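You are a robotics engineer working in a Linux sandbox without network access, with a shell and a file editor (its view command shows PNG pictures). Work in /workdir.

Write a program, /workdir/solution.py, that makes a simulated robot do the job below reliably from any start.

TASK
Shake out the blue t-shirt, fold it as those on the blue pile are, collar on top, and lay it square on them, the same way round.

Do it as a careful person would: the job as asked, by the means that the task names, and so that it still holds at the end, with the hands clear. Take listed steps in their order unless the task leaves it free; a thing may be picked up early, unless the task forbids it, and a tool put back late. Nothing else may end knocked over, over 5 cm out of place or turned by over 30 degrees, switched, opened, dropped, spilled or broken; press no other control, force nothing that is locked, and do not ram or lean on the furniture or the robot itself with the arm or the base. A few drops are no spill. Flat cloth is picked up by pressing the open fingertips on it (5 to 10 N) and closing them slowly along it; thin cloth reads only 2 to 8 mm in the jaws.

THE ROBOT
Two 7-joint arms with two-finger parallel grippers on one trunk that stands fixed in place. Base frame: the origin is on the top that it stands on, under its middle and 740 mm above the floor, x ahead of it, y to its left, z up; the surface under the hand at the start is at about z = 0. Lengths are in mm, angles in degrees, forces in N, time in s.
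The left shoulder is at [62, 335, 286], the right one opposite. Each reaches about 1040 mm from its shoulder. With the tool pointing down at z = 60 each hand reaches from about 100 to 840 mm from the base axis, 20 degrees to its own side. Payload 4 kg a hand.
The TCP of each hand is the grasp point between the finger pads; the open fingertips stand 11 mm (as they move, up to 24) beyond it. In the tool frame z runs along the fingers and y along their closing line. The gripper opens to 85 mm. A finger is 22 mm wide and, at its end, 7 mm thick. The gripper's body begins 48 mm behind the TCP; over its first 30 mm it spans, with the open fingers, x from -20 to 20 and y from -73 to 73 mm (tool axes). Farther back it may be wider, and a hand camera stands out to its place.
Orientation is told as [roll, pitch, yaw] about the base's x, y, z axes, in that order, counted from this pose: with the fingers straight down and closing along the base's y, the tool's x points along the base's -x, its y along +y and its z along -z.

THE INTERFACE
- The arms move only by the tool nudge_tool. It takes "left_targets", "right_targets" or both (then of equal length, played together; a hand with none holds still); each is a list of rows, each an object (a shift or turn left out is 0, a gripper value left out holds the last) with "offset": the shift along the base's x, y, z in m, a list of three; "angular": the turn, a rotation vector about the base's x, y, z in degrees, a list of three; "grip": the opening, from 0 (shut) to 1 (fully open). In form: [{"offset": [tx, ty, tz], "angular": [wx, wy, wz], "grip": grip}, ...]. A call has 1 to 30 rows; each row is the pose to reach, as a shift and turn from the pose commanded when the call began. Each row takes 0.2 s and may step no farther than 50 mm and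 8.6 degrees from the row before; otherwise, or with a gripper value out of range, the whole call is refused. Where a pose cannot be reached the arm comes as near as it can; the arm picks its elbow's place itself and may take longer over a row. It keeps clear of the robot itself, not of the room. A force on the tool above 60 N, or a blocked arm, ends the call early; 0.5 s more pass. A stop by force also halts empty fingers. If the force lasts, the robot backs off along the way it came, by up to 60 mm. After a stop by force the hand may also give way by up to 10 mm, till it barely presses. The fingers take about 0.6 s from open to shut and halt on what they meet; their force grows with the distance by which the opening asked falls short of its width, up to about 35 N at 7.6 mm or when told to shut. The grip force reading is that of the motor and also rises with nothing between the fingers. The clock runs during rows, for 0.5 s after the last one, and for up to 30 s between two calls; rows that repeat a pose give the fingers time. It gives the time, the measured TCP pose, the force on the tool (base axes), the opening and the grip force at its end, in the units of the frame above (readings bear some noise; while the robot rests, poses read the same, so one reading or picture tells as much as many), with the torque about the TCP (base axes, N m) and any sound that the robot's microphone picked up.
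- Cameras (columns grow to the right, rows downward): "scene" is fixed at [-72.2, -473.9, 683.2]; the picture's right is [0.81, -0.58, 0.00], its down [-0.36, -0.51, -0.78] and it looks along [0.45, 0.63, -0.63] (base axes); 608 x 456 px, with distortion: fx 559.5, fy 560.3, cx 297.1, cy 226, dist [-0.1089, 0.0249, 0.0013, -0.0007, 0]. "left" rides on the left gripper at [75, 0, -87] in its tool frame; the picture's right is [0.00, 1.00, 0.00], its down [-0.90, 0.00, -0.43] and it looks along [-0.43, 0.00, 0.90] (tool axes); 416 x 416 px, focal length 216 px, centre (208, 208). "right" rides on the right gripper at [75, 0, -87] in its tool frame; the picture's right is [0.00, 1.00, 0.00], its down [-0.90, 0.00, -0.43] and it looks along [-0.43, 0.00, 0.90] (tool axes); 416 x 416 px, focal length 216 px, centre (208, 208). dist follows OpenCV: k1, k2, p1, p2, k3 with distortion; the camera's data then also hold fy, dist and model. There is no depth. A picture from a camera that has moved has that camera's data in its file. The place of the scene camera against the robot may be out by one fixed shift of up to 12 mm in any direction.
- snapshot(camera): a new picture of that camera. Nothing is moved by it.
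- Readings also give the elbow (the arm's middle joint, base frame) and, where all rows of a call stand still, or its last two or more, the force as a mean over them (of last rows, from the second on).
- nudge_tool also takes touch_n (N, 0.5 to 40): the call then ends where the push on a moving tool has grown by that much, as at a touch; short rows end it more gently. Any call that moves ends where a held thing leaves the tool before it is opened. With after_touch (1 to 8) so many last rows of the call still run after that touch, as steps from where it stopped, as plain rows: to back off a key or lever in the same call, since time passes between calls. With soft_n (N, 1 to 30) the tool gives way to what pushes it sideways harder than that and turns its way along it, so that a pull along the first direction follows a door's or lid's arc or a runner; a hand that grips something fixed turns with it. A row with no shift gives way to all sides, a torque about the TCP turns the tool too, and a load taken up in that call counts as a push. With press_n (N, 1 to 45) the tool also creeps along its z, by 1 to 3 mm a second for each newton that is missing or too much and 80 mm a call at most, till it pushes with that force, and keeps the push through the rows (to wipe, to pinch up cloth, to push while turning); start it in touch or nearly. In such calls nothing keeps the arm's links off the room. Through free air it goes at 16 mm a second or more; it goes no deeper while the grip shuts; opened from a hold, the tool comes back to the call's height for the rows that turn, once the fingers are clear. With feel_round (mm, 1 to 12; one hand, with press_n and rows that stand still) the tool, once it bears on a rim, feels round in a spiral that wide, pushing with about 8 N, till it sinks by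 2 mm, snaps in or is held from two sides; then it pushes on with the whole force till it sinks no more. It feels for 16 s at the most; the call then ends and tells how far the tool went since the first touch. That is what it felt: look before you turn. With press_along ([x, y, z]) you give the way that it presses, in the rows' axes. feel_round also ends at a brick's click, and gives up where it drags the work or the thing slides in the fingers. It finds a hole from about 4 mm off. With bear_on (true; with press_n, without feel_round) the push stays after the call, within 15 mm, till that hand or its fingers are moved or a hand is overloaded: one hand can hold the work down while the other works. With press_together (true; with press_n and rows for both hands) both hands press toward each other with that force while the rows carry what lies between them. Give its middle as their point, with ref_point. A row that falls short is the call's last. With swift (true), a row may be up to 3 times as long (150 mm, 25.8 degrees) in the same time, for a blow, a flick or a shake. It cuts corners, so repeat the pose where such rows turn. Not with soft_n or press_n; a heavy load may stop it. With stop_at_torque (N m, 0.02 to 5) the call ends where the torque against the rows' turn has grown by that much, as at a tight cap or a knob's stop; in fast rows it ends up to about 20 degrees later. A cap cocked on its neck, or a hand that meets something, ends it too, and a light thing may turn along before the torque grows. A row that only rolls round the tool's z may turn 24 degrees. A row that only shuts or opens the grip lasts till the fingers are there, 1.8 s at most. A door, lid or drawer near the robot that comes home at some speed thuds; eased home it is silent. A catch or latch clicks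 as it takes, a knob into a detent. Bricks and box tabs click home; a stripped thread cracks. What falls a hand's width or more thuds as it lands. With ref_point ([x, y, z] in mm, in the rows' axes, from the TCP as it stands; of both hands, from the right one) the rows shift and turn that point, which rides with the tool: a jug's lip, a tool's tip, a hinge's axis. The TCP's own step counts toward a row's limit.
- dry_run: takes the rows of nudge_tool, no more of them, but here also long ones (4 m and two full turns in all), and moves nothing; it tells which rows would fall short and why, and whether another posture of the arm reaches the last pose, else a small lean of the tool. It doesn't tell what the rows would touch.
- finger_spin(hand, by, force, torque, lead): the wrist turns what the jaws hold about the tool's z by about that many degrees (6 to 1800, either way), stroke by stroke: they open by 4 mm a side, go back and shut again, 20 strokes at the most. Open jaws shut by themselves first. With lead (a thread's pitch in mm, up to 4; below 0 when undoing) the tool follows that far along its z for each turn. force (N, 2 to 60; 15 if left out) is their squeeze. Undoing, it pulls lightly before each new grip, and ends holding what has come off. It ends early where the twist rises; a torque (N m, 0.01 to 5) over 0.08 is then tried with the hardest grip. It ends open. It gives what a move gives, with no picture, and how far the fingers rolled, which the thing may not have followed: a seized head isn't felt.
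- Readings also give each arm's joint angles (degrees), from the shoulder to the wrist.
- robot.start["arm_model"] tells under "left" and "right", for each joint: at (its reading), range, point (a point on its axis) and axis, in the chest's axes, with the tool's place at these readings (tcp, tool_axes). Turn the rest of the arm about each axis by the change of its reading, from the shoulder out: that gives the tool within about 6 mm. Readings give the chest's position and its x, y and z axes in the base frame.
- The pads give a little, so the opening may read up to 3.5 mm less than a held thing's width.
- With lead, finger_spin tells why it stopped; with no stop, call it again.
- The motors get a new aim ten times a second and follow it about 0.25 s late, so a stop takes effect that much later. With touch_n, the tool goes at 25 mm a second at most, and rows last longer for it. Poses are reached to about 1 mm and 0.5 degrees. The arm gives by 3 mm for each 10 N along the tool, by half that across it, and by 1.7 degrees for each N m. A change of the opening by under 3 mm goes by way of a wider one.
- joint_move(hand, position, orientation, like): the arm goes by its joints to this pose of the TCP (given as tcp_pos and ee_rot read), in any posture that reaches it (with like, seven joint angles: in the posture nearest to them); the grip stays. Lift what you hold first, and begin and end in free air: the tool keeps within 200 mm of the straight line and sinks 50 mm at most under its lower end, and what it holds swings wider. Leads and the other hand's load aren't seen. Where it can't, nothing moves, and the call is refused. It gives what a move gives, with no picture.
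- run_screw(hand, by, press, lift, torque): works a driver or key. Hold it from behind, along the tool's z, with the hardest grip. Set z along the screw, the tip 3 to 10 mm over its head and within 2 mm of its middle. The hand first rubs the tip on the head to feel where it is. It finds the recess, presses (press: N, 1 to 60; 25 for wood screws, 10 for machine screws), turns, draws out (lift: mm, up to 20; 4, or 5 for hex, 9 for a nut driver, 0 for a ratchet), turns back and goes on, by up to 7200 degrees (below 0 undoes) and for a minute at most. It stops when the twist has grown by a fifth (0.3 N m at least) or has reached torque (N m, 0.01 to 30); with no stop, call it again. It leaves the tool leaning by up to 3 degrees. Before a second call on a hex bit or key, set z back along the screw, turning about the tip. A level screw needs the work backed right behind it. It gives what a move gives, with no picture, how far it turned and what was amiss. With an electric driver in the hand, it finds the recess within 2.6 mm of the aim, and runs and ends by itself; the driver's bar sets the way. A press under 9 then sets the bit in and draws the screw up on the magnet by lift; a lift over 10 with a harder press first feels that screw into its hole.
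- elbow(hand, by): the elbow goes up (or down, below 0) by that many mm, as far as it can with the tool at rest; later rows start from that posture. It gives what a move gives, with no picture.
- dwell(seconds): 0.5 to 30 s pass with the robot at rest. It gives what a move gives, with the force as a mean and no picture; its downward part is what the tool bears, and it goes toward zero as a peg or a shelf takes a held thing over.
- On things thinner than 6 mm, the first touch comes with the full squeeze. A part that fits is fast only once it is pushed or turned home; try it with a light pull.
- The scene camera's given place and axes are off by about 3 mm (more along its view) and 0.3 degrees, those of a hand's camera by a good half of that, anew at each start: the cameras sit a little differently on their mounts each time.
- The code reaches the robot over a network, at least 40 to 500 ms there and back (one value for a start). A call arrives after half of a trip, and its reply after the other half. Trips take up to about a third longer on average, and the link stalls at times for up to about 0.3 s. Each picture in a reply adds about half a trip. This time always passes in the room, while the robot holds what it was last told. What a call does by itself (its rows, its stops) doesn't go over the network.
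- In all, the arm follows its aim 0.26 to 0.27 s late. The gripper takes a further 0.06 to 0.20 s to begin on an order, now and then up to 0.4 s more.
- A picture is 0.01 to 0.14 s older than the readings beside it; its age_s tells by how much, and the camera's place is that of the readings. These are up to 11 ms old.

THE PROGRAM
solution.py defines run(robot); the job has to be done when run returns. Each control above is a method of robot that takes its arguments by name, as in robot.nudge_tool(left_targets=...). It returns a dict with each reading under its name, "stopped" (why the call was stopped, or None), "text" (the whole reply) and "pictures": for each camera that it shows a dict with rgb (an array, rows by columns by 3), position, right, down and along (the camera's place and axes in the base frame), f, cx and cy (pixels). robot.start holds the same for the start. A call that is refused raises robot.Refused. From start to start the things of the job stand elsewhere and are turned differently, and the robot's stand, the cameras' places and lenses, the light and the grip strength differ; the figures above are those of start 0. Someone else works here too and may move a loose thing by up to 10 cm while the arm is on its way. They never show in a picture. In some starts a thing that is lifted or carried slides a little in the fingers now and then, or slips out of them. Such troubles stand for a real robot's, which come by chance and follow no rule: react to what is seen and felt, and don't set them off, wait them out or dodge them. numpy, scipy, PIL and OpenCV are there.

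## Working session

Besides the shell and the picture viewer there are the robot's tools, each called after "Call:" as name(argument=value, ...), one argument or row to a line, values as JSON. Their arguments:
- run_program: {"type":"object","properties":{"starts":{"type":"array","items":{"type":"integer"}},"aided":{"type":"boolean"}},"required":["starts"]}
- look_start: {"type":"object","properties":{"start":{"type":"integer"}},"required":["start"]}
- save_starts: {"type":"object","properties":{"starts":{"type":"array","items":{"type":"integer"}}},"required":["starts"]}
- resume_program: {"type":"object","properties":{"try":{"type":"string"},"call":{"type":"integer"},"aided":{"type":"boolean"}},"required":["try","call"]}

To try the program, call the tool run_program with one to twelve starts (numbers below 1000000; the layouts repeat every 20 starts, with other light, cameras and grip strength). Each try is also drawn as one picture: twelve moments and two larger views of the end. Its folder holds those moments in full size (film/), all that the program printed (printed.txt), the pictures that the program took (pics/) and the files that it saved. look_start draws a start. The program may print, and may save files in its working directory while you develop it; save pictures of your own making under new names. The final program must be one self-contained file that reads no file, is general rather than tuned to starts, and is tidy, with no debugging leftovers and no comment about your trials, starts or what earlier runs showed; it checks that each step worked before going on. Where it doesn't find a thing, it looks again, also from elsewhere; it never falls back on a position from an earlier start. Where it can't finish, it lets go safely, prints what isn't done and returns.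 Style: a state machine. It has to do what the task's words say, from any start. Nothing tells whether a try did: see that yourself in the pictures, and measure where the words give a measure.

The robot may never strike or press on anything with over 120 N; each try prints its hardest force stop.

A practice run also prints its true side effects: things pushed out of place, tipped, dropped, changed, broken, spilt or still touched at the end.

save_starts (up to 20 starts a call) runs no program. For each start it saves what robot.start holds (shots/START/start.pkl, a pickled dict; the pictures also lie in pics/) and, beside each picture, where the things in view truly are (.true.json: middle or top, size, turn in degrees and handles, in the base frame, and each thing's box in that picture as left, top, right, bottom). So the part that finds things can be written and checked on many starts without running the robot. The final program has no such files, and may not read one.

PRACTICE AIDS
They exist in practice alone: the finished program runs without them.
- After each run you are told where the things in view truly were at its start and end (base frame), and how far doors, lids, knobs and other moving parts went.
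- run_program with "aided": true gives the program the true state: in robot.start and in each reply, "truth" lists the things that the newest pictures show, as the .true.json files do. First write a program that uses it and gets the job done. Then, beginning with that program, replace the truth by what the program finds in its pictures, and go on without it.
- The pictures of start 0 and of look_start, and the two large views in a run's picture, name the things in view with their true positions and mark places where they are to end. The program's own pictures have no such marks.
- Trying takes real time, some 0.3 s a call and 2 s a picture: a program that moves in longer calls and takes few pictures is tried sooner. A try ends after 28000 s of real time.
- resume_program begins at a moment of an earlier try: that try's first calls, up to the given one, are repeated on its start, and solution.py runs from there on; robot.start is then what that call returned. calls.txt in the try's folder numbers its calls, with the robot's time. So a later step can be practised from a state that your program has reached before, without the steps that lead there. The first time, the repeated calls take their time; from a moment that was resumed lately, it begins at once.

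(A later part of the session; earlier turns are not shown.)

```bash
cd /workdir && sed -n 1,330p src/p3_task.py
```

```text
# ---------------------------------------------------------------- planning

PILE_TOP = 42.0
SHOULDER = 120.0        # from the shirt's middle to where a shoulder is held
HALF_FOLD = 208.0       # from the collar to the fold across
BITE = 26.0             # from the cloth's edge to the inner finger
TIP_BITE = 18.0         # from a corner of the cloth to the middle of the fingers
JAWS = 30.0             # the opening with which a pinch begins
DRAG = 40.0             # how far the free end is drawn over the table in laying out
FOLD_LEAN = 40.0
X_AXIS, Y_AXIS = np.eye(2)


class Grip:
    """A pinch: the spot where the fingers meet and the line along which they close.

    With sweep, closing points out over an edge: the inner finger keeps its place and the outer
    one, set lower by tilt, sweeps the edge to it.
    """

    def __init__(self, spot, closing, sweep=False, height=4.0, jaws=JAWS, tilt=0.0):
        self.spot, self.closing, self.height, self.jaws = spot, unit(closing), height, jaws
        self.start = spot + self.closing * (jaws / 2 if sweep else 7)
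        self.lean = tilt * self.closing

    def yaws(self, hand, wall, play):
        """The yaws at which a hand has room for this pinch, the easiest first, with their costs."""
        found = []
        for offset, turns in itertools.product(play, range(-2, 3)):
            yaw = wrap(heading(self.closing) - 90, 180) + offset + 180 * turns
            if -90 < SIDE[hand] * yaw < 300:
                poses = np.array([[*self.start, self.height, *(self.lean + lean * direction(yaw)), yaw]
                                  for lean in range(-49, 50, 7)])
                room = arm_balls(hand, poses, wall)[1]
                cost = tightness(room) + (poses[:, 3:5] ** 2).sum(1) / 25 ** 2
                if room.max() > 2:
                    found.append((cost.min() + abs(offset) / 12 + abs(SIDE[hand] * yaw - 50) / 200, yaw))
        return sorted(found)[:3]


class Hold:
    """A planned pinch of one hand or both, and the way on from it."""

    def __init__(self, grips, route):
        self.grips, self.cost = grips, route.cost
        self.down, self.onward = route.steps[0], route.steps[1:]
        self.yaws = {hand: pose[5] for hand, pose in self.down.items()}


def line_heading(spots):
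    """The heading from the right hand's spot to the left hand's."""
    return 90 + wrap(heading(spots['left'] - spots['right']) - 90)


def pair(middle, angle, width, height, yaws, lean=(0, 0)):
    """Spots of both hands on a line through middle that heads from the right hand to the left."""
    return {hand: (*(middle + direction(angle) * SIDE[hand] * width / 2), height, yaws[hand], *lean)
            for hand in HANDS}


def lift_way(spots, yaws, end):
    """The way from two pinched spots up to the spots in end."""
    def figures(places, height, turns):
        return np.r_[(places['left'] + places['right']) / 2, line_heading(places),
                     length(places['left'] - places['right']), [turns[hand] for hand in HANDS], height]
    first = figures(spots, 130, yaws) - [0, 0, 0, 10, 0, 0, 0]
    last = figures({h: np.array(end[h][:2]) for h in HANDS}, end['left'][2], {h: end[h][3] for h in HANDS})
    steps = [first + (last - first) * np.r_[[part] * 6, min(1, 1.4 * part)] for part in np.linspace(0, 1, 5)]
    return [pair(k[:2], k[2], k[3], k[6], dict(zip(HANDS, k[4:6]))) for k in steps]


def fold_way(grips, yaws, point, outward, height):
    """The way that turns the pinched spots over the line through point, square to outward."""
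    way = []
    for slope in (25, 55, 90, 125, 155, 180):
        (run, rise), part = direction(slope), slope / 180
        spots = {}
        for hand, grip in grips.items():
            radius = (grip.spot - point) @ outward
            spots[hand] = (*(grip.spot - outward * (radius * (1 - run) - 8 * part)),
                           0.85 * radius * rise + 6 + (height - 6) * part, yaws[hand], *(-outward * FOLD_LEAN * part))
        way.append(spots)
    return way


class Lay:
    """How cloth that hangs from both hands is drawn out on the table.

    Its free end comes to lie at tail, after it was drawn on by drag; the hands go toward ahead,
    with angle as the heading from the right one to the left.
    """
    CURVE = ((1.04, 0, 0), (0.97, 0.1, 0.1), (0.9, 0.25, 0.2), (0.79, 0.41, 0.3), (0.53, 0.72, 0.4),
             (0.26, 0.91, 0.5), (0.09, 0.985, 0.65), (0.03, 1, 1))

    def __init__(self, tail, ahead, angle, hanging, drag):
        self.tail, self.ahead, self.angle, self.hanging, self.drag = tail, ahead, angle, hanging, drag

    def way(self, width, yaws):
        return [pair(self.tail + self.ahead * (run * self.hanging + (part - 1) * self.drag), self.angle, width,
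                     rise * self.hanging, yaws) for rise, run, part in self.CURVE]


class EndHold:
    """Both hands at the hem or at the shoulders, to lift the shirt and lay it out anew."""

    def __init__(self, end, grips, width, lay, middle):
        self.end, self.grips, self.width, self.lay, self.middle = end, grips, width, lay, middle
        self.spots = {hand: grip.spot for hand, grip in grips.items()}

    def turned(self, yaws):
        return {hand: yaws[hand] + self.lay.angle - line_heading(self.spots) for hand in HANDS}

    def hang(self, width, yaws):
        return pair(self.middle, self.lay.angle, width, self.lay.hanging + 50, self.turned(yaws))

    def lift(self, yaws):
        width = min(self.width, length(self.spots['left'] - self.spots['right'])) - 10
        return lift_way(self.spots, yaws, self.hang(width, yaws))

    def draw(self, width, yaws):
        return self.lay.way(width, self.turned(yaws))

    def whole_way(self, _, yaws):
        return self.lift(yaws) + self.draw(self.width, yaws)


class Hands:
    """What the hands do to cloth."""

    def __init__(self, robot):
        self.arms = Arms(robot)
        self.holder = None

    def plan(self, choices, onward=None, play=()):
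        """The easiest of the choices, each {hand: Grip}; onward(grips, yaws) gives the way on.

        Where there is no room for any, the fingers may close askew by one of the angles in play.
        """
        wall = self.arms.wall
        start = {hand: self.arms.pose[hand] if hand == self.holder else parked(hand) for hand in HANDS}
        for offsets in ((0,), (0, *play)):
            begun = []
            for grips in choices:
                for picks in itertools.product(*(grip.yaws(hand, wall, offsets) for hand, grip in grips.items())):
                    yaws = {hand: yaw for hand, (_, yaw) in zip(grips, picks)}
                    route = Route(start, wall).add(
                        {hand: (*g.start, g.height, yaws[hand], *g.lean) for hand, g in grips.items()}, level=True)
                    route.cost += sum(cost for cost, _ in picks)
                    begun.append((route, grips, yaws))
            holds = []
            for route, grips, yaws in sorted(begun, key=lambda b: b[0].cost):
                for spots in onward(grips, yaws) if onward else ():
                    if route.room >= 0:
                        route.add(spots)
                if route.room >= 0:
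                    holds.append(Hold(grips, route))
                if len(holds) == 3:
                    break
            if holds:
                return min(holds, key=lambda hold: hold.cost)
        return None

    def pinch(self, hold):
        """Press the open fingertips on the cloth and close them slowly along it."""
        arms, grips = self.arms, hold.grips
        jaws = max(grip.jaws for grip in grips.values())
        above, near = ({hand: pose + [0, 0, up, 0, 0, 0] for hand, pose in hold.down.items()} for up in (110, 5))
        idle = {hand: parked(hand) for hand in HANDS if hand not in grips and hand != self.holder}
        arms.travel({**above, **idle}, jaws, [near])
        shut = np.r_[0, 0, 0, np.linspace(0, 1, 7), 1]
        sweep = {hand: np.r_[grip.spot - grip.start + 0.6 * perp(grip.closing), 0, 0, 0, 0]
                 for hand, grip in grips.items()}
        arms.play([{hand: arms.pose[hand] + part * sweep[hand] for hand in grips} for part in shut],
                  jaws * (1 - shut), press_n=6, press_along=[0, 0, -1])
        self.check_hold(grips)

    def check_hold(self, hands=HANDS):
        for hand in hands:
            if not self.arms.holds(hand):
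                raise Mishap(f'the {hand} hand has no cloth')

    def follow(self, way, **options):
        route = Route(self.arms.pose, self.arms.wall).extend(way)
        if route.room < -12:
            raise Mishap('the arms have no room for the move')
        return self.arms.move(route.steps, **options)

    def shake(self, hands):
        self.arms.play([self.arms.shifted(hands, [0, 0, -85 * part]) for part in (1, 0, 1, 0, 0)], swift=True)
        self.check_hold(hands)

    def stretch(self, spots):
        """Move the hands apart toward spots till the cloth is taut, and give their distance then."""
        self.follow([spots], stride=15, touch_n=2.2, may_stop=True)
        self.check_hold()
        return length(self.arms.pose['left'][:3] - self.arms.pose['right'][:3])

    def stroke_out(self, hands, ahead):
        """Open, and stroke the pinched edge out ahead on the way up."""
        arms = self.arms
        stroke = ((5, 0), (10, 0), (15, 0), (15, 0), (15, 0), (27, 1), (39, 3), (41, 18), (25, 55), (10, 92), (0, 130))
        for scale in (1, 0.5, 0):
            rows = [arms.shifted(hands, np.r_[ahead * on * scale, up]) for on, up in stroke]
            if arms.room_along(rows[7::3]) > 0:
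                break
        arms.play(rows, np.minimum(np.arange(1, 12) * JAWS / 3 + 3, JAWS))

    def slip_out(self):
        """Open both hands a little and draw them back along their fingers, then up."""
        arms = self.arms
        backs = {hand: orientation(arms.pose[hand]).apply([0, 0, 1]) for hand in HANDS}
        path = ((0, 0), (0, 0), (0, 0), (0, 0), (8, 0), (20, 0), (34, 2), (40, 25), (40, 60), (40, 100))
        for scale in (1, 0.5, 0):
            rows = [{hand: arms.pose[hand] + np.r_[backs[hand] * back * [scale, scale, 1] + [0, 0, up], 0, 0, 0]
                     for hand in HANDS} for back, up in path]
            if arms.room_along(rows[6::3]) > 0:
                break
        arms.play(rows, [12, 18, 20, 20, 20, 22, 26, JAWS, JAWS, JAWS])

    def release(self, hands):
        """Lower what the hands may hold, open them and lift them clear, as far as that can be done."""
        arms = self.arms
        for hand in hands:
            height = arms.pose[hand][2]
            low = min(height, 100) if arms.holds(hand) and not self.holder else height
            for level, opening in ((low, None), (low, 45), (max(low, 140), 45)):
                try:
                    arms.move([arms.shifted([hand], [0, 0, level - arms.pose[hand][2]])], opening)
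                except (Mishap, arms.robot.Refused):
                    pass


# ---------------------------------------------------------------- the job

MOST_ROUNDS = 30
MOST_PLACINGS = 3


class Job:
    """A state machine: each state does one step, checks it and returns the next state."""

    def __init__(self, robot):
        self.robot = robot
        self.hands = Hands(robot)
        self.arms = self.hands.arms
        self.pile = self.table = self.shape = self.body = None
        self.hold = self.end_hold = None
        self.last = None            # how the shirt was last laid down
        self.folded = []            # the sides that are folded in
        self.rounds = self.retries = self.drags = self.misses = self.flat_lays = self.placings = 0
        self.undone = 'the shirt is not folded and not on the pile'

    def run(self):
        state = self.prepare
        while state:
            try:
                state = state()
            except (Mishap, self.robot.Refused) as trouble:
                print(f'{state.__name__}: {trouble}')
                state = self.recover
        print(f'Not done: {self.undone}.' if self.undone else 'The folded shirt lies square on the pile.')

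    # -------- looking

    def pictures(self, hands, shift):
        poses = {hand: np.array([295.0 + shift[0], SIDE[hand] * 175 + shift[1], 455, 0, 0, 0]) for hand in hands}
        self.arms.travel(poses, 85)
        pictures = [self.robot.snapshot(camera=hand)['pictures'][hand] for hand in hands]
        for hand in hands:
            self.arms.unwind(hand)
        return pictures

    def beside_pile(self):
        return Shape(self.table.cloth() & (1 - paint(self.pile.outline(24))))

    def look(self, hands=HANDS, shift=(0, 0)):
        """Find the wall, the pile and the shirt from above. True if the shirt is seen beside the pile."""
        pictures = self.pictures(hands, shift)
        self.table, top = Plan(pictures, 3), Plan(pictures, PILE_TOP - 3)
        if np.isinf(self.arms.wall):
            self.arms.wall = self.table.wall() or np.inf
        stacks = find_stacks(top)
        if self.pile:
            stacks = [s for s in stacks if length(s.centre - self.pile.centre) < 125
                      and abs(wrap(s.angle - self.pile.angle)) < 35 and self.beside_pile().area > 20000]
        if stacks:
            self.pile = min(stacks, key=lambda s: lookup(top.blue, resample(s.outline(22), 80)).mean())
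        if not self.pile or np.isinf(self.arms.wall):
            return False
        self.shape = self.beside_pile()
        return self.shape.area > 11000

    def find_shirt(self):
        return any(self.look(shift=shift) for shift in ((0, 0), (-70, 120), (-40, -130), (60, 40)))

    def pile_edge(self):
        return max(self.pile.outline()[:, 1].max(), -230.0)

    def off_pile(self, spot):
        return cv2.pointPolygonTest(self.pile.outline().astype(np.float32), tuple(spot), True) < -36

    def face_up(self, match):
        places = match.place(PRINT)
        return lookup(self.shape.mask & (1 - self.table.blue), places).mean() > 0.35

    def hem_corner(self, body, sign):
        near = body.place(HEM * [sign, 1])
        return body.own(self.shape.outermost(unit(sign * body.across + body.down), near, 90))

    # -------- choosing the next step

    def prepare(self):
        for hand in HANDS:
            self.arms.unwind(hand)
        return self.survey

    def survey(self):
        self.rounds += 1
        if self.rounds > MOST_ROUNDS:
            return None
        if self.find_shirt():
            self.retries = 0
            return self.choose
        if self.placings:
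            return self.check
        self.undone = 'the shirt or the pile was not found'
        return None

    def choose(self):
        """Choose the step that brings the shirt nearer to lying flat, face down, its collar to the robot."""
```

```bash
cd /workdir && sed -n 330,650p src/p3_task.py
```

```text
        """Choose the step that brings the shirt nearer to lying flat, face down, its collar to the robot."""
        last, self.last, self.folded = self.last, None, []
        self.undone = 'the shirt is not folded and not on the pile'
        body = match_body(self.shape)
        if body.error < 9:
            self.misses = 0
            if self.ready_to_fold(body) and all(self.plan_side_fold(body, sign) for sign in (1, -1)):
                self.body = body
                return self.fold_side
            self.flat_lays += 1
            if self.flat_lays % 8 and self.plan_lay_out(body, ('hem', 'shoulders')[::-1 if last == 'hem' else 1]):
                return self.lay_out
        elif self.shape.area > 55000 and self.misses < 3:
            collar = match_collar(self.shape)
            self.misses += 1
            if collar.error < 3.6 and self.plan_lay_out(collar, ['shoulders']):
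                return self.lay_out
        if last == 'spread' and self.misses < 3 and self.plan_next_corner():
            self.hands.pinch(self.hold)
            return self.spread
        self.misses = 0
        return self.pick_up

    def ready_to_fold(self, body):
        """The demands on flatness ease with each further laying out."""
        spans = body.own(self.shape.edge)[:, 0]
        sleeves_out = min(spans.max(), -spans.min()) > 168 or self.flat_lays > 5
        return (not self.face_up(body) and abs(heading(body.down)) < 20 and sleeves_out
                and body.error < min(3.2 + 0.6 * self.flat_lays, 6.5))

    # -------- from a heap to a spread shirt

    def pick_up(self):
        """Pinch an outlying corner of the shirt with one hand."""
        shape = self.shape
        spots = [(place + TIP_BITE * inward, inward, angle / 30) for place, inward, angle in shape.corners()]
        spots += [(place + 30 * unit(shape.centre - place), shape.centre - place, 7) for place in resample(shape.edge, 10)]
        holds = [(self.hands.plan([{hand: Grip(spot, perp(inward), height=8, jaws=42)}], play=(-45, 45, 90)),
                  cost - length(spot - shape.centre) / 50 + (hand == 'right'))
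                 for spot, inward, cost in spots if self.off_pile(spot) for hand in HANDS]
        holds = sorted(((hold.cost + cost, hold) for hold, cost in holds if hold), key=lambda h: h[0])
        if not holds:
            self.undone = 'the shirt lies out of reach'
            return None
        hold = holds[int(self.rounds) // 3 % min(3, len(holds))][1]
        self.hands.pinch(hold)
        self.hands.holder, = hold.grips
        self.drags = 0
        return self.hang_and_drag

    def hang_and_drag(self):
        """Shake the shirt from one hand and draw it out on the table, so that its lowest point trails."""
        arms, hand = self.arms, self.hands.holder
        x, edge = arms.wall - 200, self.pile_edge()
        first, last = (edge + 70, edge + 560) if hand == 'left' else (edge + 530, edge + 60)
        start, yaw = arms.pose[hand], SIDE[hand] * 45
        clear = np.r_[np.clip(start[0], 190, x + 60), start[1], max(start[2], 170), start[5]]
        if length(arms.pose[other(hand)] - parked(other(hand))) > 20:
            arms.travel({other(hand): parked(other(hand))})
        self.hands.follow({hand: spot} for spot in np.linspace(clear, [x, first, 535, yaw], 4))
        self.hands.shake([hand])
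        self.hands.follow({hand: spot} for spot in np.linspace([x, first, 480, yaw], [x, last, 16, yaw], 5))
        self.hands.check_hold([hand])
        self.drags += 1
        return self.take_tail

    def take_tail(self):
        """Pinch the trailing tip with the free hand."""
        holder = self.hands.holder
        hand, held = other(holder), self.arms.pose[holder][:2]
        if not self.look([hand], (0, np.clip(held[1] + SIDE[hand] * 420, -200, 300) - SIDE[hand] * 175)):
            raise Mishap('the shirt is not in view')
        reach = np.linalg.norm(self.shape.edge - held, axis=1)
        far = self.shape.edge[np.argmax(reach)]
        tips = [c for c in self.shape.corners() if length(c[0] - held) > reach.max() - 45]
        tips = sorted(tips, key=lambda c: 0.5 * c[2] - length(c[0] - held)) + [(far, unit(held - far), 180)]
        grips = [Grip(place + (TIP_BITE + 5 * self.retries) * inward, perp(inward), height=5) for place, inward, _ in tips]
        holds = (self.hands.plan([{hand: grip}], play=(-30, 30, 90)) for grip in grips if self.off_pile(grip.spot))
        hold = next(filter(None, holds), None)
        if not hold:
            raise Mishap('the trailing tip is out of reach')
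        self.hands.pinch(hold)
        if self.drags >= 4 or (self.drags >= 2 and reach.max() > 390):
            self.hands.holder = None
            return self.spread
        self.hands.holder = hand
        self.hands.stroke_out([holder], np.zeros(2))
        return self.hang_and_drag

    def spread(self):
        """Stretch the shirt between two of its corners, shake it and lay it down."""
        arms, hands = self.arms, self.hands
        spots, yaws = ({hand: arms.pose[hand][part] for hand in HANDS} for part in (slice(2), 5))
        turn = 90 - line_heading(spots)
        turned = {hand: SIDE[hand] * np.clip(SIDE[hand] * (yaws[hand] + turn), 10, 200) for hand in HANDS}
        middle = np.array([arms.wall - 250, self.pile_edge() + 290])

        def hang(width):
            return pair(middle, 90, width, 430, turned)
        hands.follow(lift_way(spots, yaws, hang(max(length(spots['left'] - spots['right']) - 10, 210))))
        width = hands.stretch(hang(530)) - 14
        hands.follow([hang(width)])
        hands.shake(HANDS)
        hanging = 380 if width < 380 else 300
        tail = np.array([arms.wall - 65 - hanging, middle[1]])
        hands.follow(Lay(tail, X_AXIS, 90, hanging, np.clip(tail[0] - 130, -20, 50)).way(width, turned))
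        hands.check_hold()
        hands.stroke_out(HANDS, 0.3 * X_AXIS)
        self.last = 'spread'
        return self.survey

    def plan_next_corner(self):
        """Plan to hold the corner that hung lowest and the more pointed end of the edge that was held."""
        shape = self.shape
        corners = shape.corners(115)
        if not corners:
            return False
        place, inward, _ = min(corners, key=lambda c: c[0][0] + c[2] / 2)
        low = Grip(place + TIP_BITE * inward, perp(inward))
        tips = [(shape.outermost(sign * Y_AXIS), -sign * Y_AXIS) for sign in (1, -1)]
        for tip, inward in sorted(tips, key=lambda t: (np.linalg.norm(shape.edge - t[0], axis=1) < 110).sum()):
            end = Grip(tip + TIP_BITE * inward, perp(inward))
            if self.off_pile(end.spot) and end.spot[0] > low.spot[0] + 90:
                grips = dict(zip(HANDS, sorted((low, end), key=lambda grip: -grip.spot[1])))
                self.hold = self.hands.plan([grips], play=(-30, 30))
                if self.hold:
                    return True
        return False

    # -------- laying it out flat

    def bed(self):
        """Where the middle of the hem is to lie for folding."""
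        return np.array([min(self.arms.wall - 45, 545.0), max(self.pile_edge() + 260, 30.0)])

    def end_holds(self, match, end, left_sign, sideways):
        """The ways to lay the shirt out from one end; the left hand takes the side left_sign."""
        signs = {hand: left_sign * SIDE[hand] for hand in HANDS}
        if end == 'hem':
            width, hanging = 2 * HEM[0] - 28, HEM[1] - BITE + 4
            grips = {hand: Grip(match.place(self.hem_corner(match, sign) - [sign * 12, BITE - 3]), match.down, True)
                     for hand, sign in signs.items()}
        else:
            width, hanging = 2 * SHOULDER, HEM[1] - np.interp(SHOULDER, *TOP_EDGE.T) - BITE + 4
            grips = {hand: Grip(match.place([sign * SHOULDER, match.top(sign * SHOULDER) + BITE]), -match.down, True)
                     for hand, sign in signs.items()}
        wall, bed = self.arms.wall, self.bed()
        middle = np.array([wall - 210, bed[1]])
        if sideways:
            x, y = min(wall - 215, 370), self.pile_edge() + 65
            middle = np.array([x, y + HEM[1] / 2])
            lays = [Lay(np.array([x, y + HEM[1]]), -Y_AXIS, 180, hanging, DRAG), Lay(np.array([x, y]), Y_AXIS, 0, hanging, DRAG)]
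        elif end == 'hem':
            tail = bed - [HEM[1], 0]
            lays = [Lay(tail, X_AXIS, 90, hanging, np.clip(tail[0] - 85, 0, DRAG))]
        else:
            lays = [Lay(bed, -X_AXIS, 90, hanging, min(DRAG, wall - 25 - bed[0]))]
        if not all(self.off_pile(grip.spot) for grip in grips.values()):
            return []
        holds = [EndHold(end, grips, width, lay, middle) for lay in lays]
        return sorted((hold for hold in holds if abs(line_heading(hold.spots) - 90) < 115),
                      key=lambda hold: abs(line_heading(hold.spots) - hold.lay.angle))

    def plan_lay_out(self, match, ends):
        """Plan to lay the shirt face down. Where the hands would cross for that, it first turns by a quarter."""
        left_sign = -1 if self.face_up(match) else 1
        for sideways, end in itertools.product((False, True), ends):
            for self.end_hold in self.end_holds(match, end, -left_sign if sideways else left_sign, sideways):
                self.hold = self.hands.plan([self.end_hold.grips], self.end_hold.whole_way, (-25, 25))
                if self.hold:
                    return True
        return False

    def lay_out(self):
        """Lift the shirt by one end, stretch and shake it, and draw it out flat."""
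        hands, plan, yaws = self.hands, self.end_hold, self.hold.yaws
        hands.pinch(self.hold)
        hands.follow(plan.lift(yaws))
        width = hands.stretch(plan.hang(plan.width + 30, yaws)) - 12
        hands.follow([plan.hang(width, yaws)])
        hands.shake(HANDS)
        hands.follow(plan.draw(width, yaws), stride=35)
        hands.check_hold()
        hands.stroke_out(HANDS, plan.lay.ahead)
        self.last = plan.end
        return self.survey

    # -------- folding

    def fold(self, hold):
        if not hold:
            raise Mishap('the arms have no room for the fold')
        self.hands.pinch(hold)
        self.arms.move(hold.onward, stride=25)
        self.hands.check_hold()
        self.hands.slip_out()
        if not self.find_shirt():
            raise Mishap('the shirt is not in view')

    def plan_side_fold(self, body, sign):
        outward = sign * body.across
        tip = self.shape.outermost(unit(outward - 0.15 * body.down), body.place([sign * 200, 110]), 110)
        sleeve = Grip(tip - BITE * outward + 4 * body.down, outward, True)
        hem = Grip(body.place(self.hem_corner(body, sign) - [sign * (BITE - 5), 10]), outward, True)
        point = body.place([sign * SIDE_FOLD, 0])
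        return self.hands.plan([{hand: sleeve, other(hand): hem} for hand in HANDS],
                               lambda grips, yaws: fold_way(grips, yaws, point, outward, 20), (-25, 25))

    def fold_side(self):
        """Fold one side, with its sleeve, onto the back."""
        sign = -1 if self.folded else 1
        self.fold(self.plan_side_fold(self.body, sign))
        self.folded.append(sign)
        self.body = match_body(self.shape, self.folded, heading(self.body.down) + np.arange(-12, 13, 6))
        spans = self.body.own(self.shape.edge)[:, 0]
        if self.body.error > 8 or any((sign * spans).max() > SIDE_FOLD + 24 for sign in self.folded):
            print('The side fold is not neat.')
            return self.choose
        return self.fold_in_half if len(self.folded) == 2 else self.fold_side

    def corner_grips(self, outward, bite, **options):
        """Pinches by the two corners at one end of the folded shirt."""
        edge, across = self.shape.edge, perp(outward)
        across *= np.sign(across[1])
        near = edge[edge @ outward > (edge @ outward).max() - 70] @ across
        middle, half = (near.max() + near.min()) / 2, np.ptp(near) / 2
        sides = {hand: middle + SIDE[hand] * (half - 20) for hand in HANDS}
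        end = np.mean([(edge[np.abs(edge @ across - side) < 8] @ outward).max() for side in sides.values()])
        return {hand: Grip(side * across + (end - bite) * outward, outward, True, **options)
                for hand, side in sides.items()}

    def hem_grips(self):
        return self.corner_grips(self.body.down, 30, height=8, jaws=38)

    def fold_in_half(self):
        """Fold the hem over to the collar."""
        outward, point = self.body.down, self.body.place([0, HALF_FOLD])
        self.fold(self.hands.plan([self.hem_grips()],
                                  lambda grips, yaws: fold_way(grips, yaws, point, outward, 28), (-25, 25)))
        angle = heading(-outward)
        angle += wrap(cv2.minAreaRect(self.shape.hull)[2] - angle, 90)
        self.open_end = direction(angle)
        size = np.ptp(self.shape.edge @ np.array([self.open_end, perp(self.open_end)]).T, axis=0)
        if np.abs(size - FOLDED).max() > 35:
            print('The fold across is not neat.')
            return self.choose
        return self.place

    # -------- onto the pile

    def place(self):
        """Carry the folded shirt by its fold, and draw it onto the pile from the collar's end."""
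        pile, bite = self.pile, 34.0
        grips = self.corner_grips(-self.open_end, bite, height=16, jaws=48, tilt=7)
        spots = {hand: grip.spot for hand, grip in grips.items()}
        width, hanging = length(spots['left'] - spots['right']), FOLDED[0] - bite
        ahead = -direction(pile.angle)
        tail = pile.centre - ahead * FOLDED[0] / 2

        def way(_, yaws):
            turned = {hand: yaws[hand] + wrap(pile.angle + 90 - line_heading(spots)) for hand in HANDS}
            lift = [{hand: (*(spots[hand] + self.open_end * on), up, yaws[hand]) for hand in HANDS}
                    for on, up in ((20, 90), (70, 190), (90, PILE_TOP + hanging + 40))]
            return lift + [pair(tail + ahead * on, pile.angle + 90, width, PILE_TOP + up, turned, ahead * lean)
                           for on, up, lean in ((-20, hanging + 40, 0), (-20, hanging - 22, 0), (25, hanging - 30, 0),
                                                (90, 115, 10), (hanging - 25, 55, 20), (hanging, 24, 30))]
        hold = self.hands.plan([grips], way, (-25, 25))
        if not hold:
            raise Mishap('the arms have no room to carry the shirt')
        self.hands.pinch(hold)
        self.placings += 1
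        self.arms.move(hold.onward[:4], stride=30)
        self.hands.check_hold()
        self.arms.move(hold.onward[4:], stride=22)
        self.hands.slip_out()
        return self.check

    def check(self):
        """See whether the shirt lies on the pile as it should."""
        pile = self.pile
        self.top = top = Plan(self.pictures(HANDS, (20, -120)), PILE_TOP + 16)
        stacks = [s for s in find_stacks(top) if length(s.centre - pile.centre) < 60]
        heap = Shape(top.cloth() & paint(pile.outline(90)))
        overhang = -min(cv2.pointPolygonTest(pile.outline().astype(np.float32), tuple(p), True) for p in heap.edge)
        if not stacks:
            self.undone = 'the shirt does not lie on the pile with its collar and print on top'
        elif length(stacks[0].centre - pile.centre) > 22 or abs(wrap(stacks[0].angle - pile.angle)) > 8 or overhang > 30:
            self.undone = 'the shirt does not lie square on the pile'
        else:
            self.undone = None
        return self.take_back if self.undone and self.placings < MOST_PLACINGS else None

    def take_back(self):
        """Lift the shirt off the pile, to fold it anew."""
        print(f'To be done again: {self.undone}.')
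        spot = self.pile.centre - direction(self.pile.angle) * 40
        hold = self.hands.plan([{'right': Grip(spot, Y_AXIS, height=PILE_TOP + 25, jaws=50)}], play=(-45, 45, 90))
        if not hold:
            return None
        self.hands.pinch(hold)
        self.hands.holder, self.drags = 'right', 0
        self.hands.follow([{'right': (*spot, 400, hold.yaws['right'])}])
        return self.hang_and_drag

    def recover(self):
        """Get the hands free and up again; one that still has a good hold of the shirt keeps it."""
        arms, hands = self.arms, self.hands
        self.last = None
        self.rounds += 0.5
        self.retries += 1
        holding = [hand for hand in HANDS if arms.holds(hand) and (hand == hands.holder or arms.pose[hand][2] > 120)]
        hands.holder = holding[0] if holding and self.retries < 3 else None
        hands.release([hand for hand in HANDS if hand != hands.holder])
        if hands.holder:
            self.drags = min(self.drags, 1)
            return self.hang_and_drag
        return self.survey


def run(robot):
    Job(robot).run()
```

```bash
cd /workdir && ls dev && cat dev/show.py dev/v3.py dev/hook.py dev/sum.sh dev/q.sh dev/fakes.sh; cat dev/fake.py
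```

```text
big.py
col.py
collar_try.py
e1.py
e2.py
e3.py
fake.py
fakes.sh
geo.py
grid.py
hangs.py
hook.py
kin.py
lib.py
mont.py
post.py
q.sh
rec_try.py
show.py
sum.sh
t1.py
t2.py
v0.py
v1.py
v2.py
v3.py
zoom.py
def px(p):
    return int(round(GRID_X.shape[1]-1-(p[1]-ORIGIN[1])/CELL)), int(round(GRID_X.shape[0]-1-(p[0]-ORIGIN[0])/CELL))
def canvas(plan):
    im=plan.rgb[::-1,::-1,::-1].astype(np.float32)
    g=200/max(60,np.percentile(im.max(2)[plan.seen[::-1,::-1]],80))
    return np.clip(255*(im*g/255)**.8,0,255).astype(np.uint8).copy()
def poly(im,P,c,closed=True): cv2.polylines(im,[np.array([px(p) for p in P])],closed,c,1,cv2.LINE_AA)

LIMIT=460; MISHAPS=4
SHOT_STATES=('fold_side','fold_in_half','place')
def across_grips(self):
    b=self.body; own=b.own(self.shape.edge); g={}
    for h in HANDS:
        k=SIDE[h]; v=own[np.abs(own[:,0]-k*65)<12][:,1].max()-15
        u=(k*own[np.abs(own[:,1]-v)<12][:,0]).max()-22
        g[h]=Grip(b.place([k*u,v]),k*b.across,True,height=8,jaws=32,tilt=10)
    return g
def variant():
    if K%2: Job.hem_grips=across_grips
    note('VARIANT',K,'across' if K%2 else 'along',time.ctime())

# ======== development hook
import time, os, pickle, functools, traceback
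def note(*a):
    with open('log.txt','a') as fh: print(*a,file=fh)
K=int(os.getcwd().split('start')[-1].split('_')[0]) if 'start' in os.getcwd() else 0
CUR={'state':'','n':0,'k':0,'w':time.time(),'cpu':time.process_time(),'job':None}
class Spy:
    def __init__(s,r): s.r=r; s.start=r.start; s.Refused=r.Refused
    def __getattr__(s,name):
        def call(**kw):
            cpu=time.process_time()-CUR['cpu']; w=time.time()
            try: l=getattr(s.r,name)(**kw)
            except s.Refused as e:
                note('REFUSED',name,e); raise
            CUR['n']+=1; CUR['cpu']=time.process_time()
            if name=='snapshot': return l
            if l.get('t',0)>LIMIT: raise SystemExit
            if name=='dry_run': note('   dry',l['text'][:600]); return l
            f=lambda v:' '.join(f'{a:.0f}' for a in v)
            n=len(kw.get('left_targets',kw.get('right_targets',[])))
            o=f"{CUR['n']} [{CUR['state']}] {name[:5]}{n}{''.join(k[0].upper() for k in ('press_n','touch_n','swift') if k in kw)} t={l['t']} w={time.time()-w:.0f} c={cpu:.1f}"
            for h in HANDS:
                o+=f" | {h[0].upper()} {f(l[h+'_tcp_pos'])} r {f(l[h+'_ee_rot'])} F {f(l[h+'_force'])} o={l[h+'_opening']} q {f(l[h+'_joint angles'])}"
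            extra=[x for x in l['text'].split('\n') if x and not x.startswith(('t:','left_','right_','chest','stopped')) and 'joints allow' not in x]
            note(o+(' STOP '+l['stopped'][:130] if l['stopped'] else '')+''.join('\n   !! '+x[:300] for x in extra))
            return l
        return call
def wrapm(cls,name,before=None,after=None):
    f=getattr(cls,name)
    @functools.wraps(f)
    def g(s,*a,**k):
        if before: before(s,*a,**k)
        try: r=f(s,*a,**k)
        except Mishap as e: note('MISHAP in',name,e) if not hasattr(e,'n') else 0; e.n=1; raise
        if after: after(s,r,*a,**k)
        return r
    setattr(cls,name,g)
def flush_pic():
    if 'im' in CUR: cv2.imwrite(f"o{CUR['k']}.png",CUR['im'])
def label(t):
    if 'im' in CUR:
        CUR['row']+=1; cv2.putText(CUR['im'],t,(112,22+14*CUR['row']+40),0,.42,(0,0,255),1); flush_pic()
def after_pictures(s,r,*a,**k):
    CUR['k']+=1; CUR['row']=0; placed=CUR['state']=='check'
    pickle.dump(dict(pictures=r,pose=s.arms.pose,done='placed' if placed else s.last,state=CUR['state'],holder=s.hands.holder,wall=s.arms.wall,n=CUR['n'],pile=s.pile and (s.pile.centre,s.pile.angle)),open(f"look{CUR['k']}.pkl",'wb'))
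    CUR['im']=canvas(Plan(r,58 if placed else 3)); flush_pic()
def after_look(s,r,*a,**k):
    if s.pile: poly(CUR['im'],s.pile.outline(),(0,255,0))
    note('LOOK',CUR['k'],'call',CUR['n'],'wall',s.arms.wall,'pile',s.pile and (s.pile.centre.round(),round(s.pile.angle,1)),'area',s.shape and s.shape.area)
    flush_pic()
def after_check(s,r):
    st=find_stacks(s.top); poly(CUR['im'],s.pile.outline(),(0,255,0)); flush_pic()
    heap=Shape(s.top.cloth()&paint(s.pile.outline(90)))
    over=-min(cv2.pointPolygonTest(s.pile.outline().astype(np.float32),tuple(p),True) for p in heap.edge)
    note('LOOK',CUR['k'],'call',CUR['n'],'CHECK',[((t.centre-s.pile.centre).round().tolist(),round(t.angle-s.pile.angle,1)) for t in st],'over',round(over),s.undone)
def before_pinch(s,hold):
    note('PINCH cost',round(hold.cost,1),{h:p.round().tolist() for h,p in hold.down.items()})
    if 'im' in CUR:
        for h,g in hold.grips.items():
            d=direction(hold.down[h][5]+90)
            poly(CUR['im'],[g.start-d*g.jaws/2,g.start+d*g.jaws/2],(0,255,255) if h=='left' else (255,0,255),False)
        flush_pic()
def entering(name):
    def f(s,*a,**k):
        CUR['state']=name; note('==',name,*([s.end_hold.end,s.end_hold.lay.angle] if name=='lay_out' else []))
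        if name not in('survey','choose'): label(name)
    return f
def shots(*cams):
    def f(s,*a,**k):
        if CUR['state'] in SHOT_STATES:
            for c in cams: s.arms.robot.snapshot(camera=c)
    return f
def after_match(s,r,*a):
    note('MATCH',len(s.rim),round(s.error,1),s.origin.round(),round(heading(s.down),1))
    if 'im' in CUR and s.error<(3.6 if len(s.rim)<50 else 9):
        for p in s.place(s.rim): cv2.circle(CUR['im'],px(p),1,(0,255,255),-1)
        label(f'match {s.error:.1f}')
wrapm(Match,'__init__',after=after_match); wrapm(Job,'pictures',after=after_pictures); wrapm(Job,'check',after=after_check)
wrapm(Job,'look',after=after_look); wrapm(Hands,'pinch',before_pinch)
wrapm(Hands,'check_hold',after=shots('scene'))
wrapm(Hands,'slip_out',before=shots('left','right'))
def count(s):
    CUR['m']=CUR.get('m',0)+1
    if CUR['m']>MISHAPS: raise SystemExit
wrapm(Job,'recover',count)
for _n in 'prepare survey choose pick_up hang_and_drag take_tail spread lay_out fold_side fold_in_half place check take_back recover'.split(): wrapm(Job,_n,entering(_n))
def run(robot):
    variant()
    job=Job(Spy(robot)); CUR['job']=job
    try:
        if 'resume' in globals(): resume(job)
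        job.run()
    except SystemExit: note('LIMIT')
    except Exception:
        note(traceback.format_exc()); raise
#!/bin/bash
for d in runs/$1_start*; do echo "--- $d  $(grep -E '^[0-9]+ ' $d/log.txt | tail -1 | grep -oE 't=[0-9.]+')"; grep -E "^(VARIANT|LOOK|MATCH|== [^sc]|== sp|== check|MISHAP|LIMIT|Traceback|REFUSED|NOTE)" $d/log.txt | sed -E 's/wall.*area/a/; s/LOOK ([0-9]+) call/\nL\1 c/; s/(MISHAP.{70}).*/\1/; s/== /→/' | tr '\n' '|' | sed 's/||/\n/g'; echo; done
#!/bin/bash
# q.sh run_start from to
awk -v a=$2 -v b=$3 '$1+0>=a && $1+0<=b && /^[0-9]+ \[/ {print} /REFUSED/ && n>=a && n<=b {print} /^[0-9]+ \[/ {n=$1}' runs/$1/log.txt | sed -E 's/ t=[0-9.]+ w=[0-9]+ c=[0-9.]+//; s/ F [-0-9 ]+ o=/ o/g; s/nudge//; s/-0 /0 /g; s/\[(.{6})[a-z_]*\]/\1/' | cut -c1-175
#!/bin/bash
cd /workdir; rm -rf fake; 
for px in 305 355 405; do for py in -265 -365; do echo $px $py 1 up 0 242; echo $px $py -1 up 1 190; done; done | xargs -P2 -L1 python dev/fake.py > /tmp/fake.out 2>&1
for d in fake/*; do echo "$d: $(grep -E '^(== [^sc]|== sp|MISHAP|Trace|   tight|PINCH)' $d/log.txt | sed -E 's/== //; s/PINCH cost ([0-9.]+).*/(\1)/; s/(tight -?[0-9]+).*/\1/' | tr '\n' ' ' | cut -c1-420)"; done; sort /tmp/fake.out | uniq -c
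import sys,os,shutil,numpy as np,cv2
sys.path.insert(0,'/workdir/dev')
import kin
from scipy.spatial.transform import Rotation as R
px_,py_=float(sys.argv[1]),float(sys.argv[2]); mirror=int(sys.argv[3]); 
d=f'/workdir/fake/f{int(px_)}_{int(-py_)}_{mirror}_{sys.argv[4]}_start{sys.argv[5]}'; shutil.rmtree(d,ignore_errors=True); os.makedirs(d); os.chdir(d)
exec(open('/workdir/solution.py').read())
HALF=np.array([[0,12],[30,10],[51,0],[135,44],[242,120],[185,198],[153,182],HEM]); OUTLINE=np.vstack([HALF,HALF[:0:-1]*[-1,1]])
class Ref(Exception): pass
class Fake:
    Refused=Ref
    def __init__(s):
        s.p={'left':np.array([368.,79,328]),'right':np.array([min(495,px_+120),-301,278.])}; s.q={h:R.identity() for h in HANDS}; s.o={h:85. for h in HANDS}; s.t=0
        s.j={h:np.array(kin.M[h]['at'],float) for h in HANDS}
        s.polys=[np.array([[-100,-60],[20,-100],[100,50],[-80,100]])+[px_-200,80]]; s.face=False; s.lays=0; s.top=None
        s.start=s.reply()
    def reply(s,stopped=None):
        r={'t':round(s.t,1),'stopped':stopped,'text':''}
        for h in HANDS:
            r[h+'_tcp_pos']=s.p[h].tolist(); r[h+'_ee_rot']=s.q[h].as_euler('xyz',degrees=True).tolist(); r[h+'_force']=[0,0,0]; r[h+'_opening']=round(max(s.o[h],4),1); r[h+'_joint angles']=[0,0,-20,90,0,90,100]
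        return r
    def nudge_tool(s,swift=False,touch_n=None,**k):
        stop=None
        T={h:k[h+'_targets'] for h in HANDS if h+'_targets' in k}; n=len(next(iter(T.values()))); assert 1<=n<=30
        p0={h:s.p[h].copy() for h in T}; q0=dict(s.q); m=3 if swift else 1
        for i in range(n):
            for h in T:
                r=T[h][i]; p=p0[h]+1000*np.array(r['offset']); q=R.from_rotvec(r['angular'],degrees=True)*q0[h]
                assert np.linalg.norm(p-s.p[h])<=50*m and np.degrees((q*s.q[h].inv()).magnitude())<=8.6*m,(i,p,s.p[h])
                s.p[h]=p; s.q[h]=q
                if 'grip' in r: assert 0<=r['grip']<=1; s.o[h]=r['grip']*85
            s.t+=.2
            if touch_n and CUR['state']=='lay_out' and np.linalg.norm(s.p['left']-s.p['right'])>CUR['job'].end_hold.width+8: stop='changed by as much as was asked'; break
            if touch_n and CUR['state']=='spread' and np.linalg.norm(s.p['left']-s.p['right'])>455: stop='changed by as much as was asked'; break
        s.t+=.5
        return s.reply(stop)
    def snapshot(s,camera):
        if camera=='scene': return {}
        h=camera; A=s.q[h].as_matrix()@TOOL_AT_HOME; job=CUR['job']; st=CUR['state']; last=getattr(s,'st',None)
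        c=dict(position=s.p[h]+A@[75,0,-87],right=A@[0,1,0],down=A@[-.903,0,-.43],along=A@[-.43,0,.903],f=216.,cx=208.,cy=208.)
        im=np.full((416,416,3),(200,195,180),np.uint8)
        def fill(P,z,col):
            D=np.c_[P,np.full(len(P),z)]-c['position']; w=np.maximum(D@c['along'],20)
            cv2.fillPoly(im,[np.round(8*np.c_[207.5+216*D@c['right']/w,207.5+216*D@c['down']/w]).astype(np.int32)],col,cv2.LINE_AA,3)
        def prt(mid,ang,z):
            fill(rectangle(mid,ang,(90,142)),z,(220,210,180))
            for k in (1,-1): fill(mid+k*28*direction(ang+90)+15*direction(np.arange(0,360,20)).T,z,(210,100,30))
        W=px_+220; fill(np.array([[W,-900],[W,900],[2000,900],[2000,-900]]),0,(130,115,80))
        B=(50,95,135); fill(rectangle(np.array([px_,py_]),1,FOLDED),39,B); prt(np.array([px_-50,py_]),1,39)
        for P in s.polys: fill(P,3,B)
        if s.face: prt(s.face[0],s.face[1],3)
        c['rgb']=im; return {'pictures':{h:c}}
F=Fake()
def clipped(sign,n,d):
    P=resample(OUTLINE,400); k=P@n-d; Q=P[sign*k>=0]; return Q
UP=sys.argv[4]=='up'
def diag():
    a,b=np.array([px_+160,py_+610.]),np.array([px_+160,py_+140.]); a,b=(a,b)[::mirror]; H=HEM-[10,10]; S=np.array([-190.,85]); t=unit(S-H); n=perp(t); e=unit(b-a)
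    f=lambda Q:a+np.outer((Q-H)@t,e)+np.outer(np.abs((Q-H)@n),[-1,0])
    F.polys=[f(Q) for Q in (clipped(k,n,H@n) for k in (1,-1))]
    P=f(np.array([[0,150.],[0,140]])); F.face=UP and (P[0],heading(P[1]-P[0])); F.up=UP; F.down=unit(P[0]-P[1])
def flat(Q):
    F.polys=[F.o_+Q@np.array([perp(F.down),F.down])]; F.face=F.up and (F.o_+155*F.down,heading(F.down))
def laid(job):
    E=job.end_hold; L=E.lay; line=E.spots['left']-E.spots['right']
    s0=np.sign(line@perp(F.down))*(-1 if F.up else 1)
    F.down=L.ahead*(1 if E.end=='hem' else -1); F.o_=L.tail-(0 if E.end=='hem' else 400*F.down)
    F.up=np.sign(direction(L.angle)@perp(F.down))!=s0
    Q=resample(OUTLINE,400); Q[:,0]=np.clip(Q[:,0],-SLV,SLV); flat(Q)
    if E.end=='shoulders': F.polys[0]+=np.random.default_rng(1).normal(size=2)*3; job.flat_lays=-5*(job.flat_lays==0)
    else: job.flat_lays=1
SLV=float(sys.argv[6]) if len(sys.argv)>6 else 242
diag()
def ev(name):
    def f(job,r,*a):
        if name=='hang_and_drag':
            p=job.arms.pose[job.hands.holder][:2]; k=SIDE[job.hands.holder]; F.face=False
            F.polys=[p+np.array([[0,0],[60,-200*k],[40,-400*k],[0,-450*k],[-50,-380*k],[-50,-200*k]])]
        if name=='spread': diag()
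        if name=='lay_out': laid(job)
        if name=='slip_out':
            job=CUR['job']; st=CUR['state']
            if st=='fold_side':
                Q=resample(OUTLINE,400); Q[:,0]=np.clip(Q[:,0],-SLV,SLV)
                for k in (1,-1)[:len(job.folded)+1]: Q[:,0]=k*np.minimum(k*Q[:,0],91)
                flat(Q)
            if st=='fold_in_half': F.polys=[rectangle(F.o_+[105,0],0,(210,178))]
            if st=='place': F.polys=[]
    return f
for n in ('hang_and_drag','spread','lay_out'): wrapm(Job,n,after=ev(n))
wrapm(Hands,'slip_out',after=ev('slip_out'))
_ext=Route.extend
def ext(s,way):
    r=_ext(s,way)
    if r.room<8: note('   tight',round(r.room),[{h:p.round().tolist() for h,p in st.items()} for st in r.steps])
    return r
Route.extend=ext
run(F)
```

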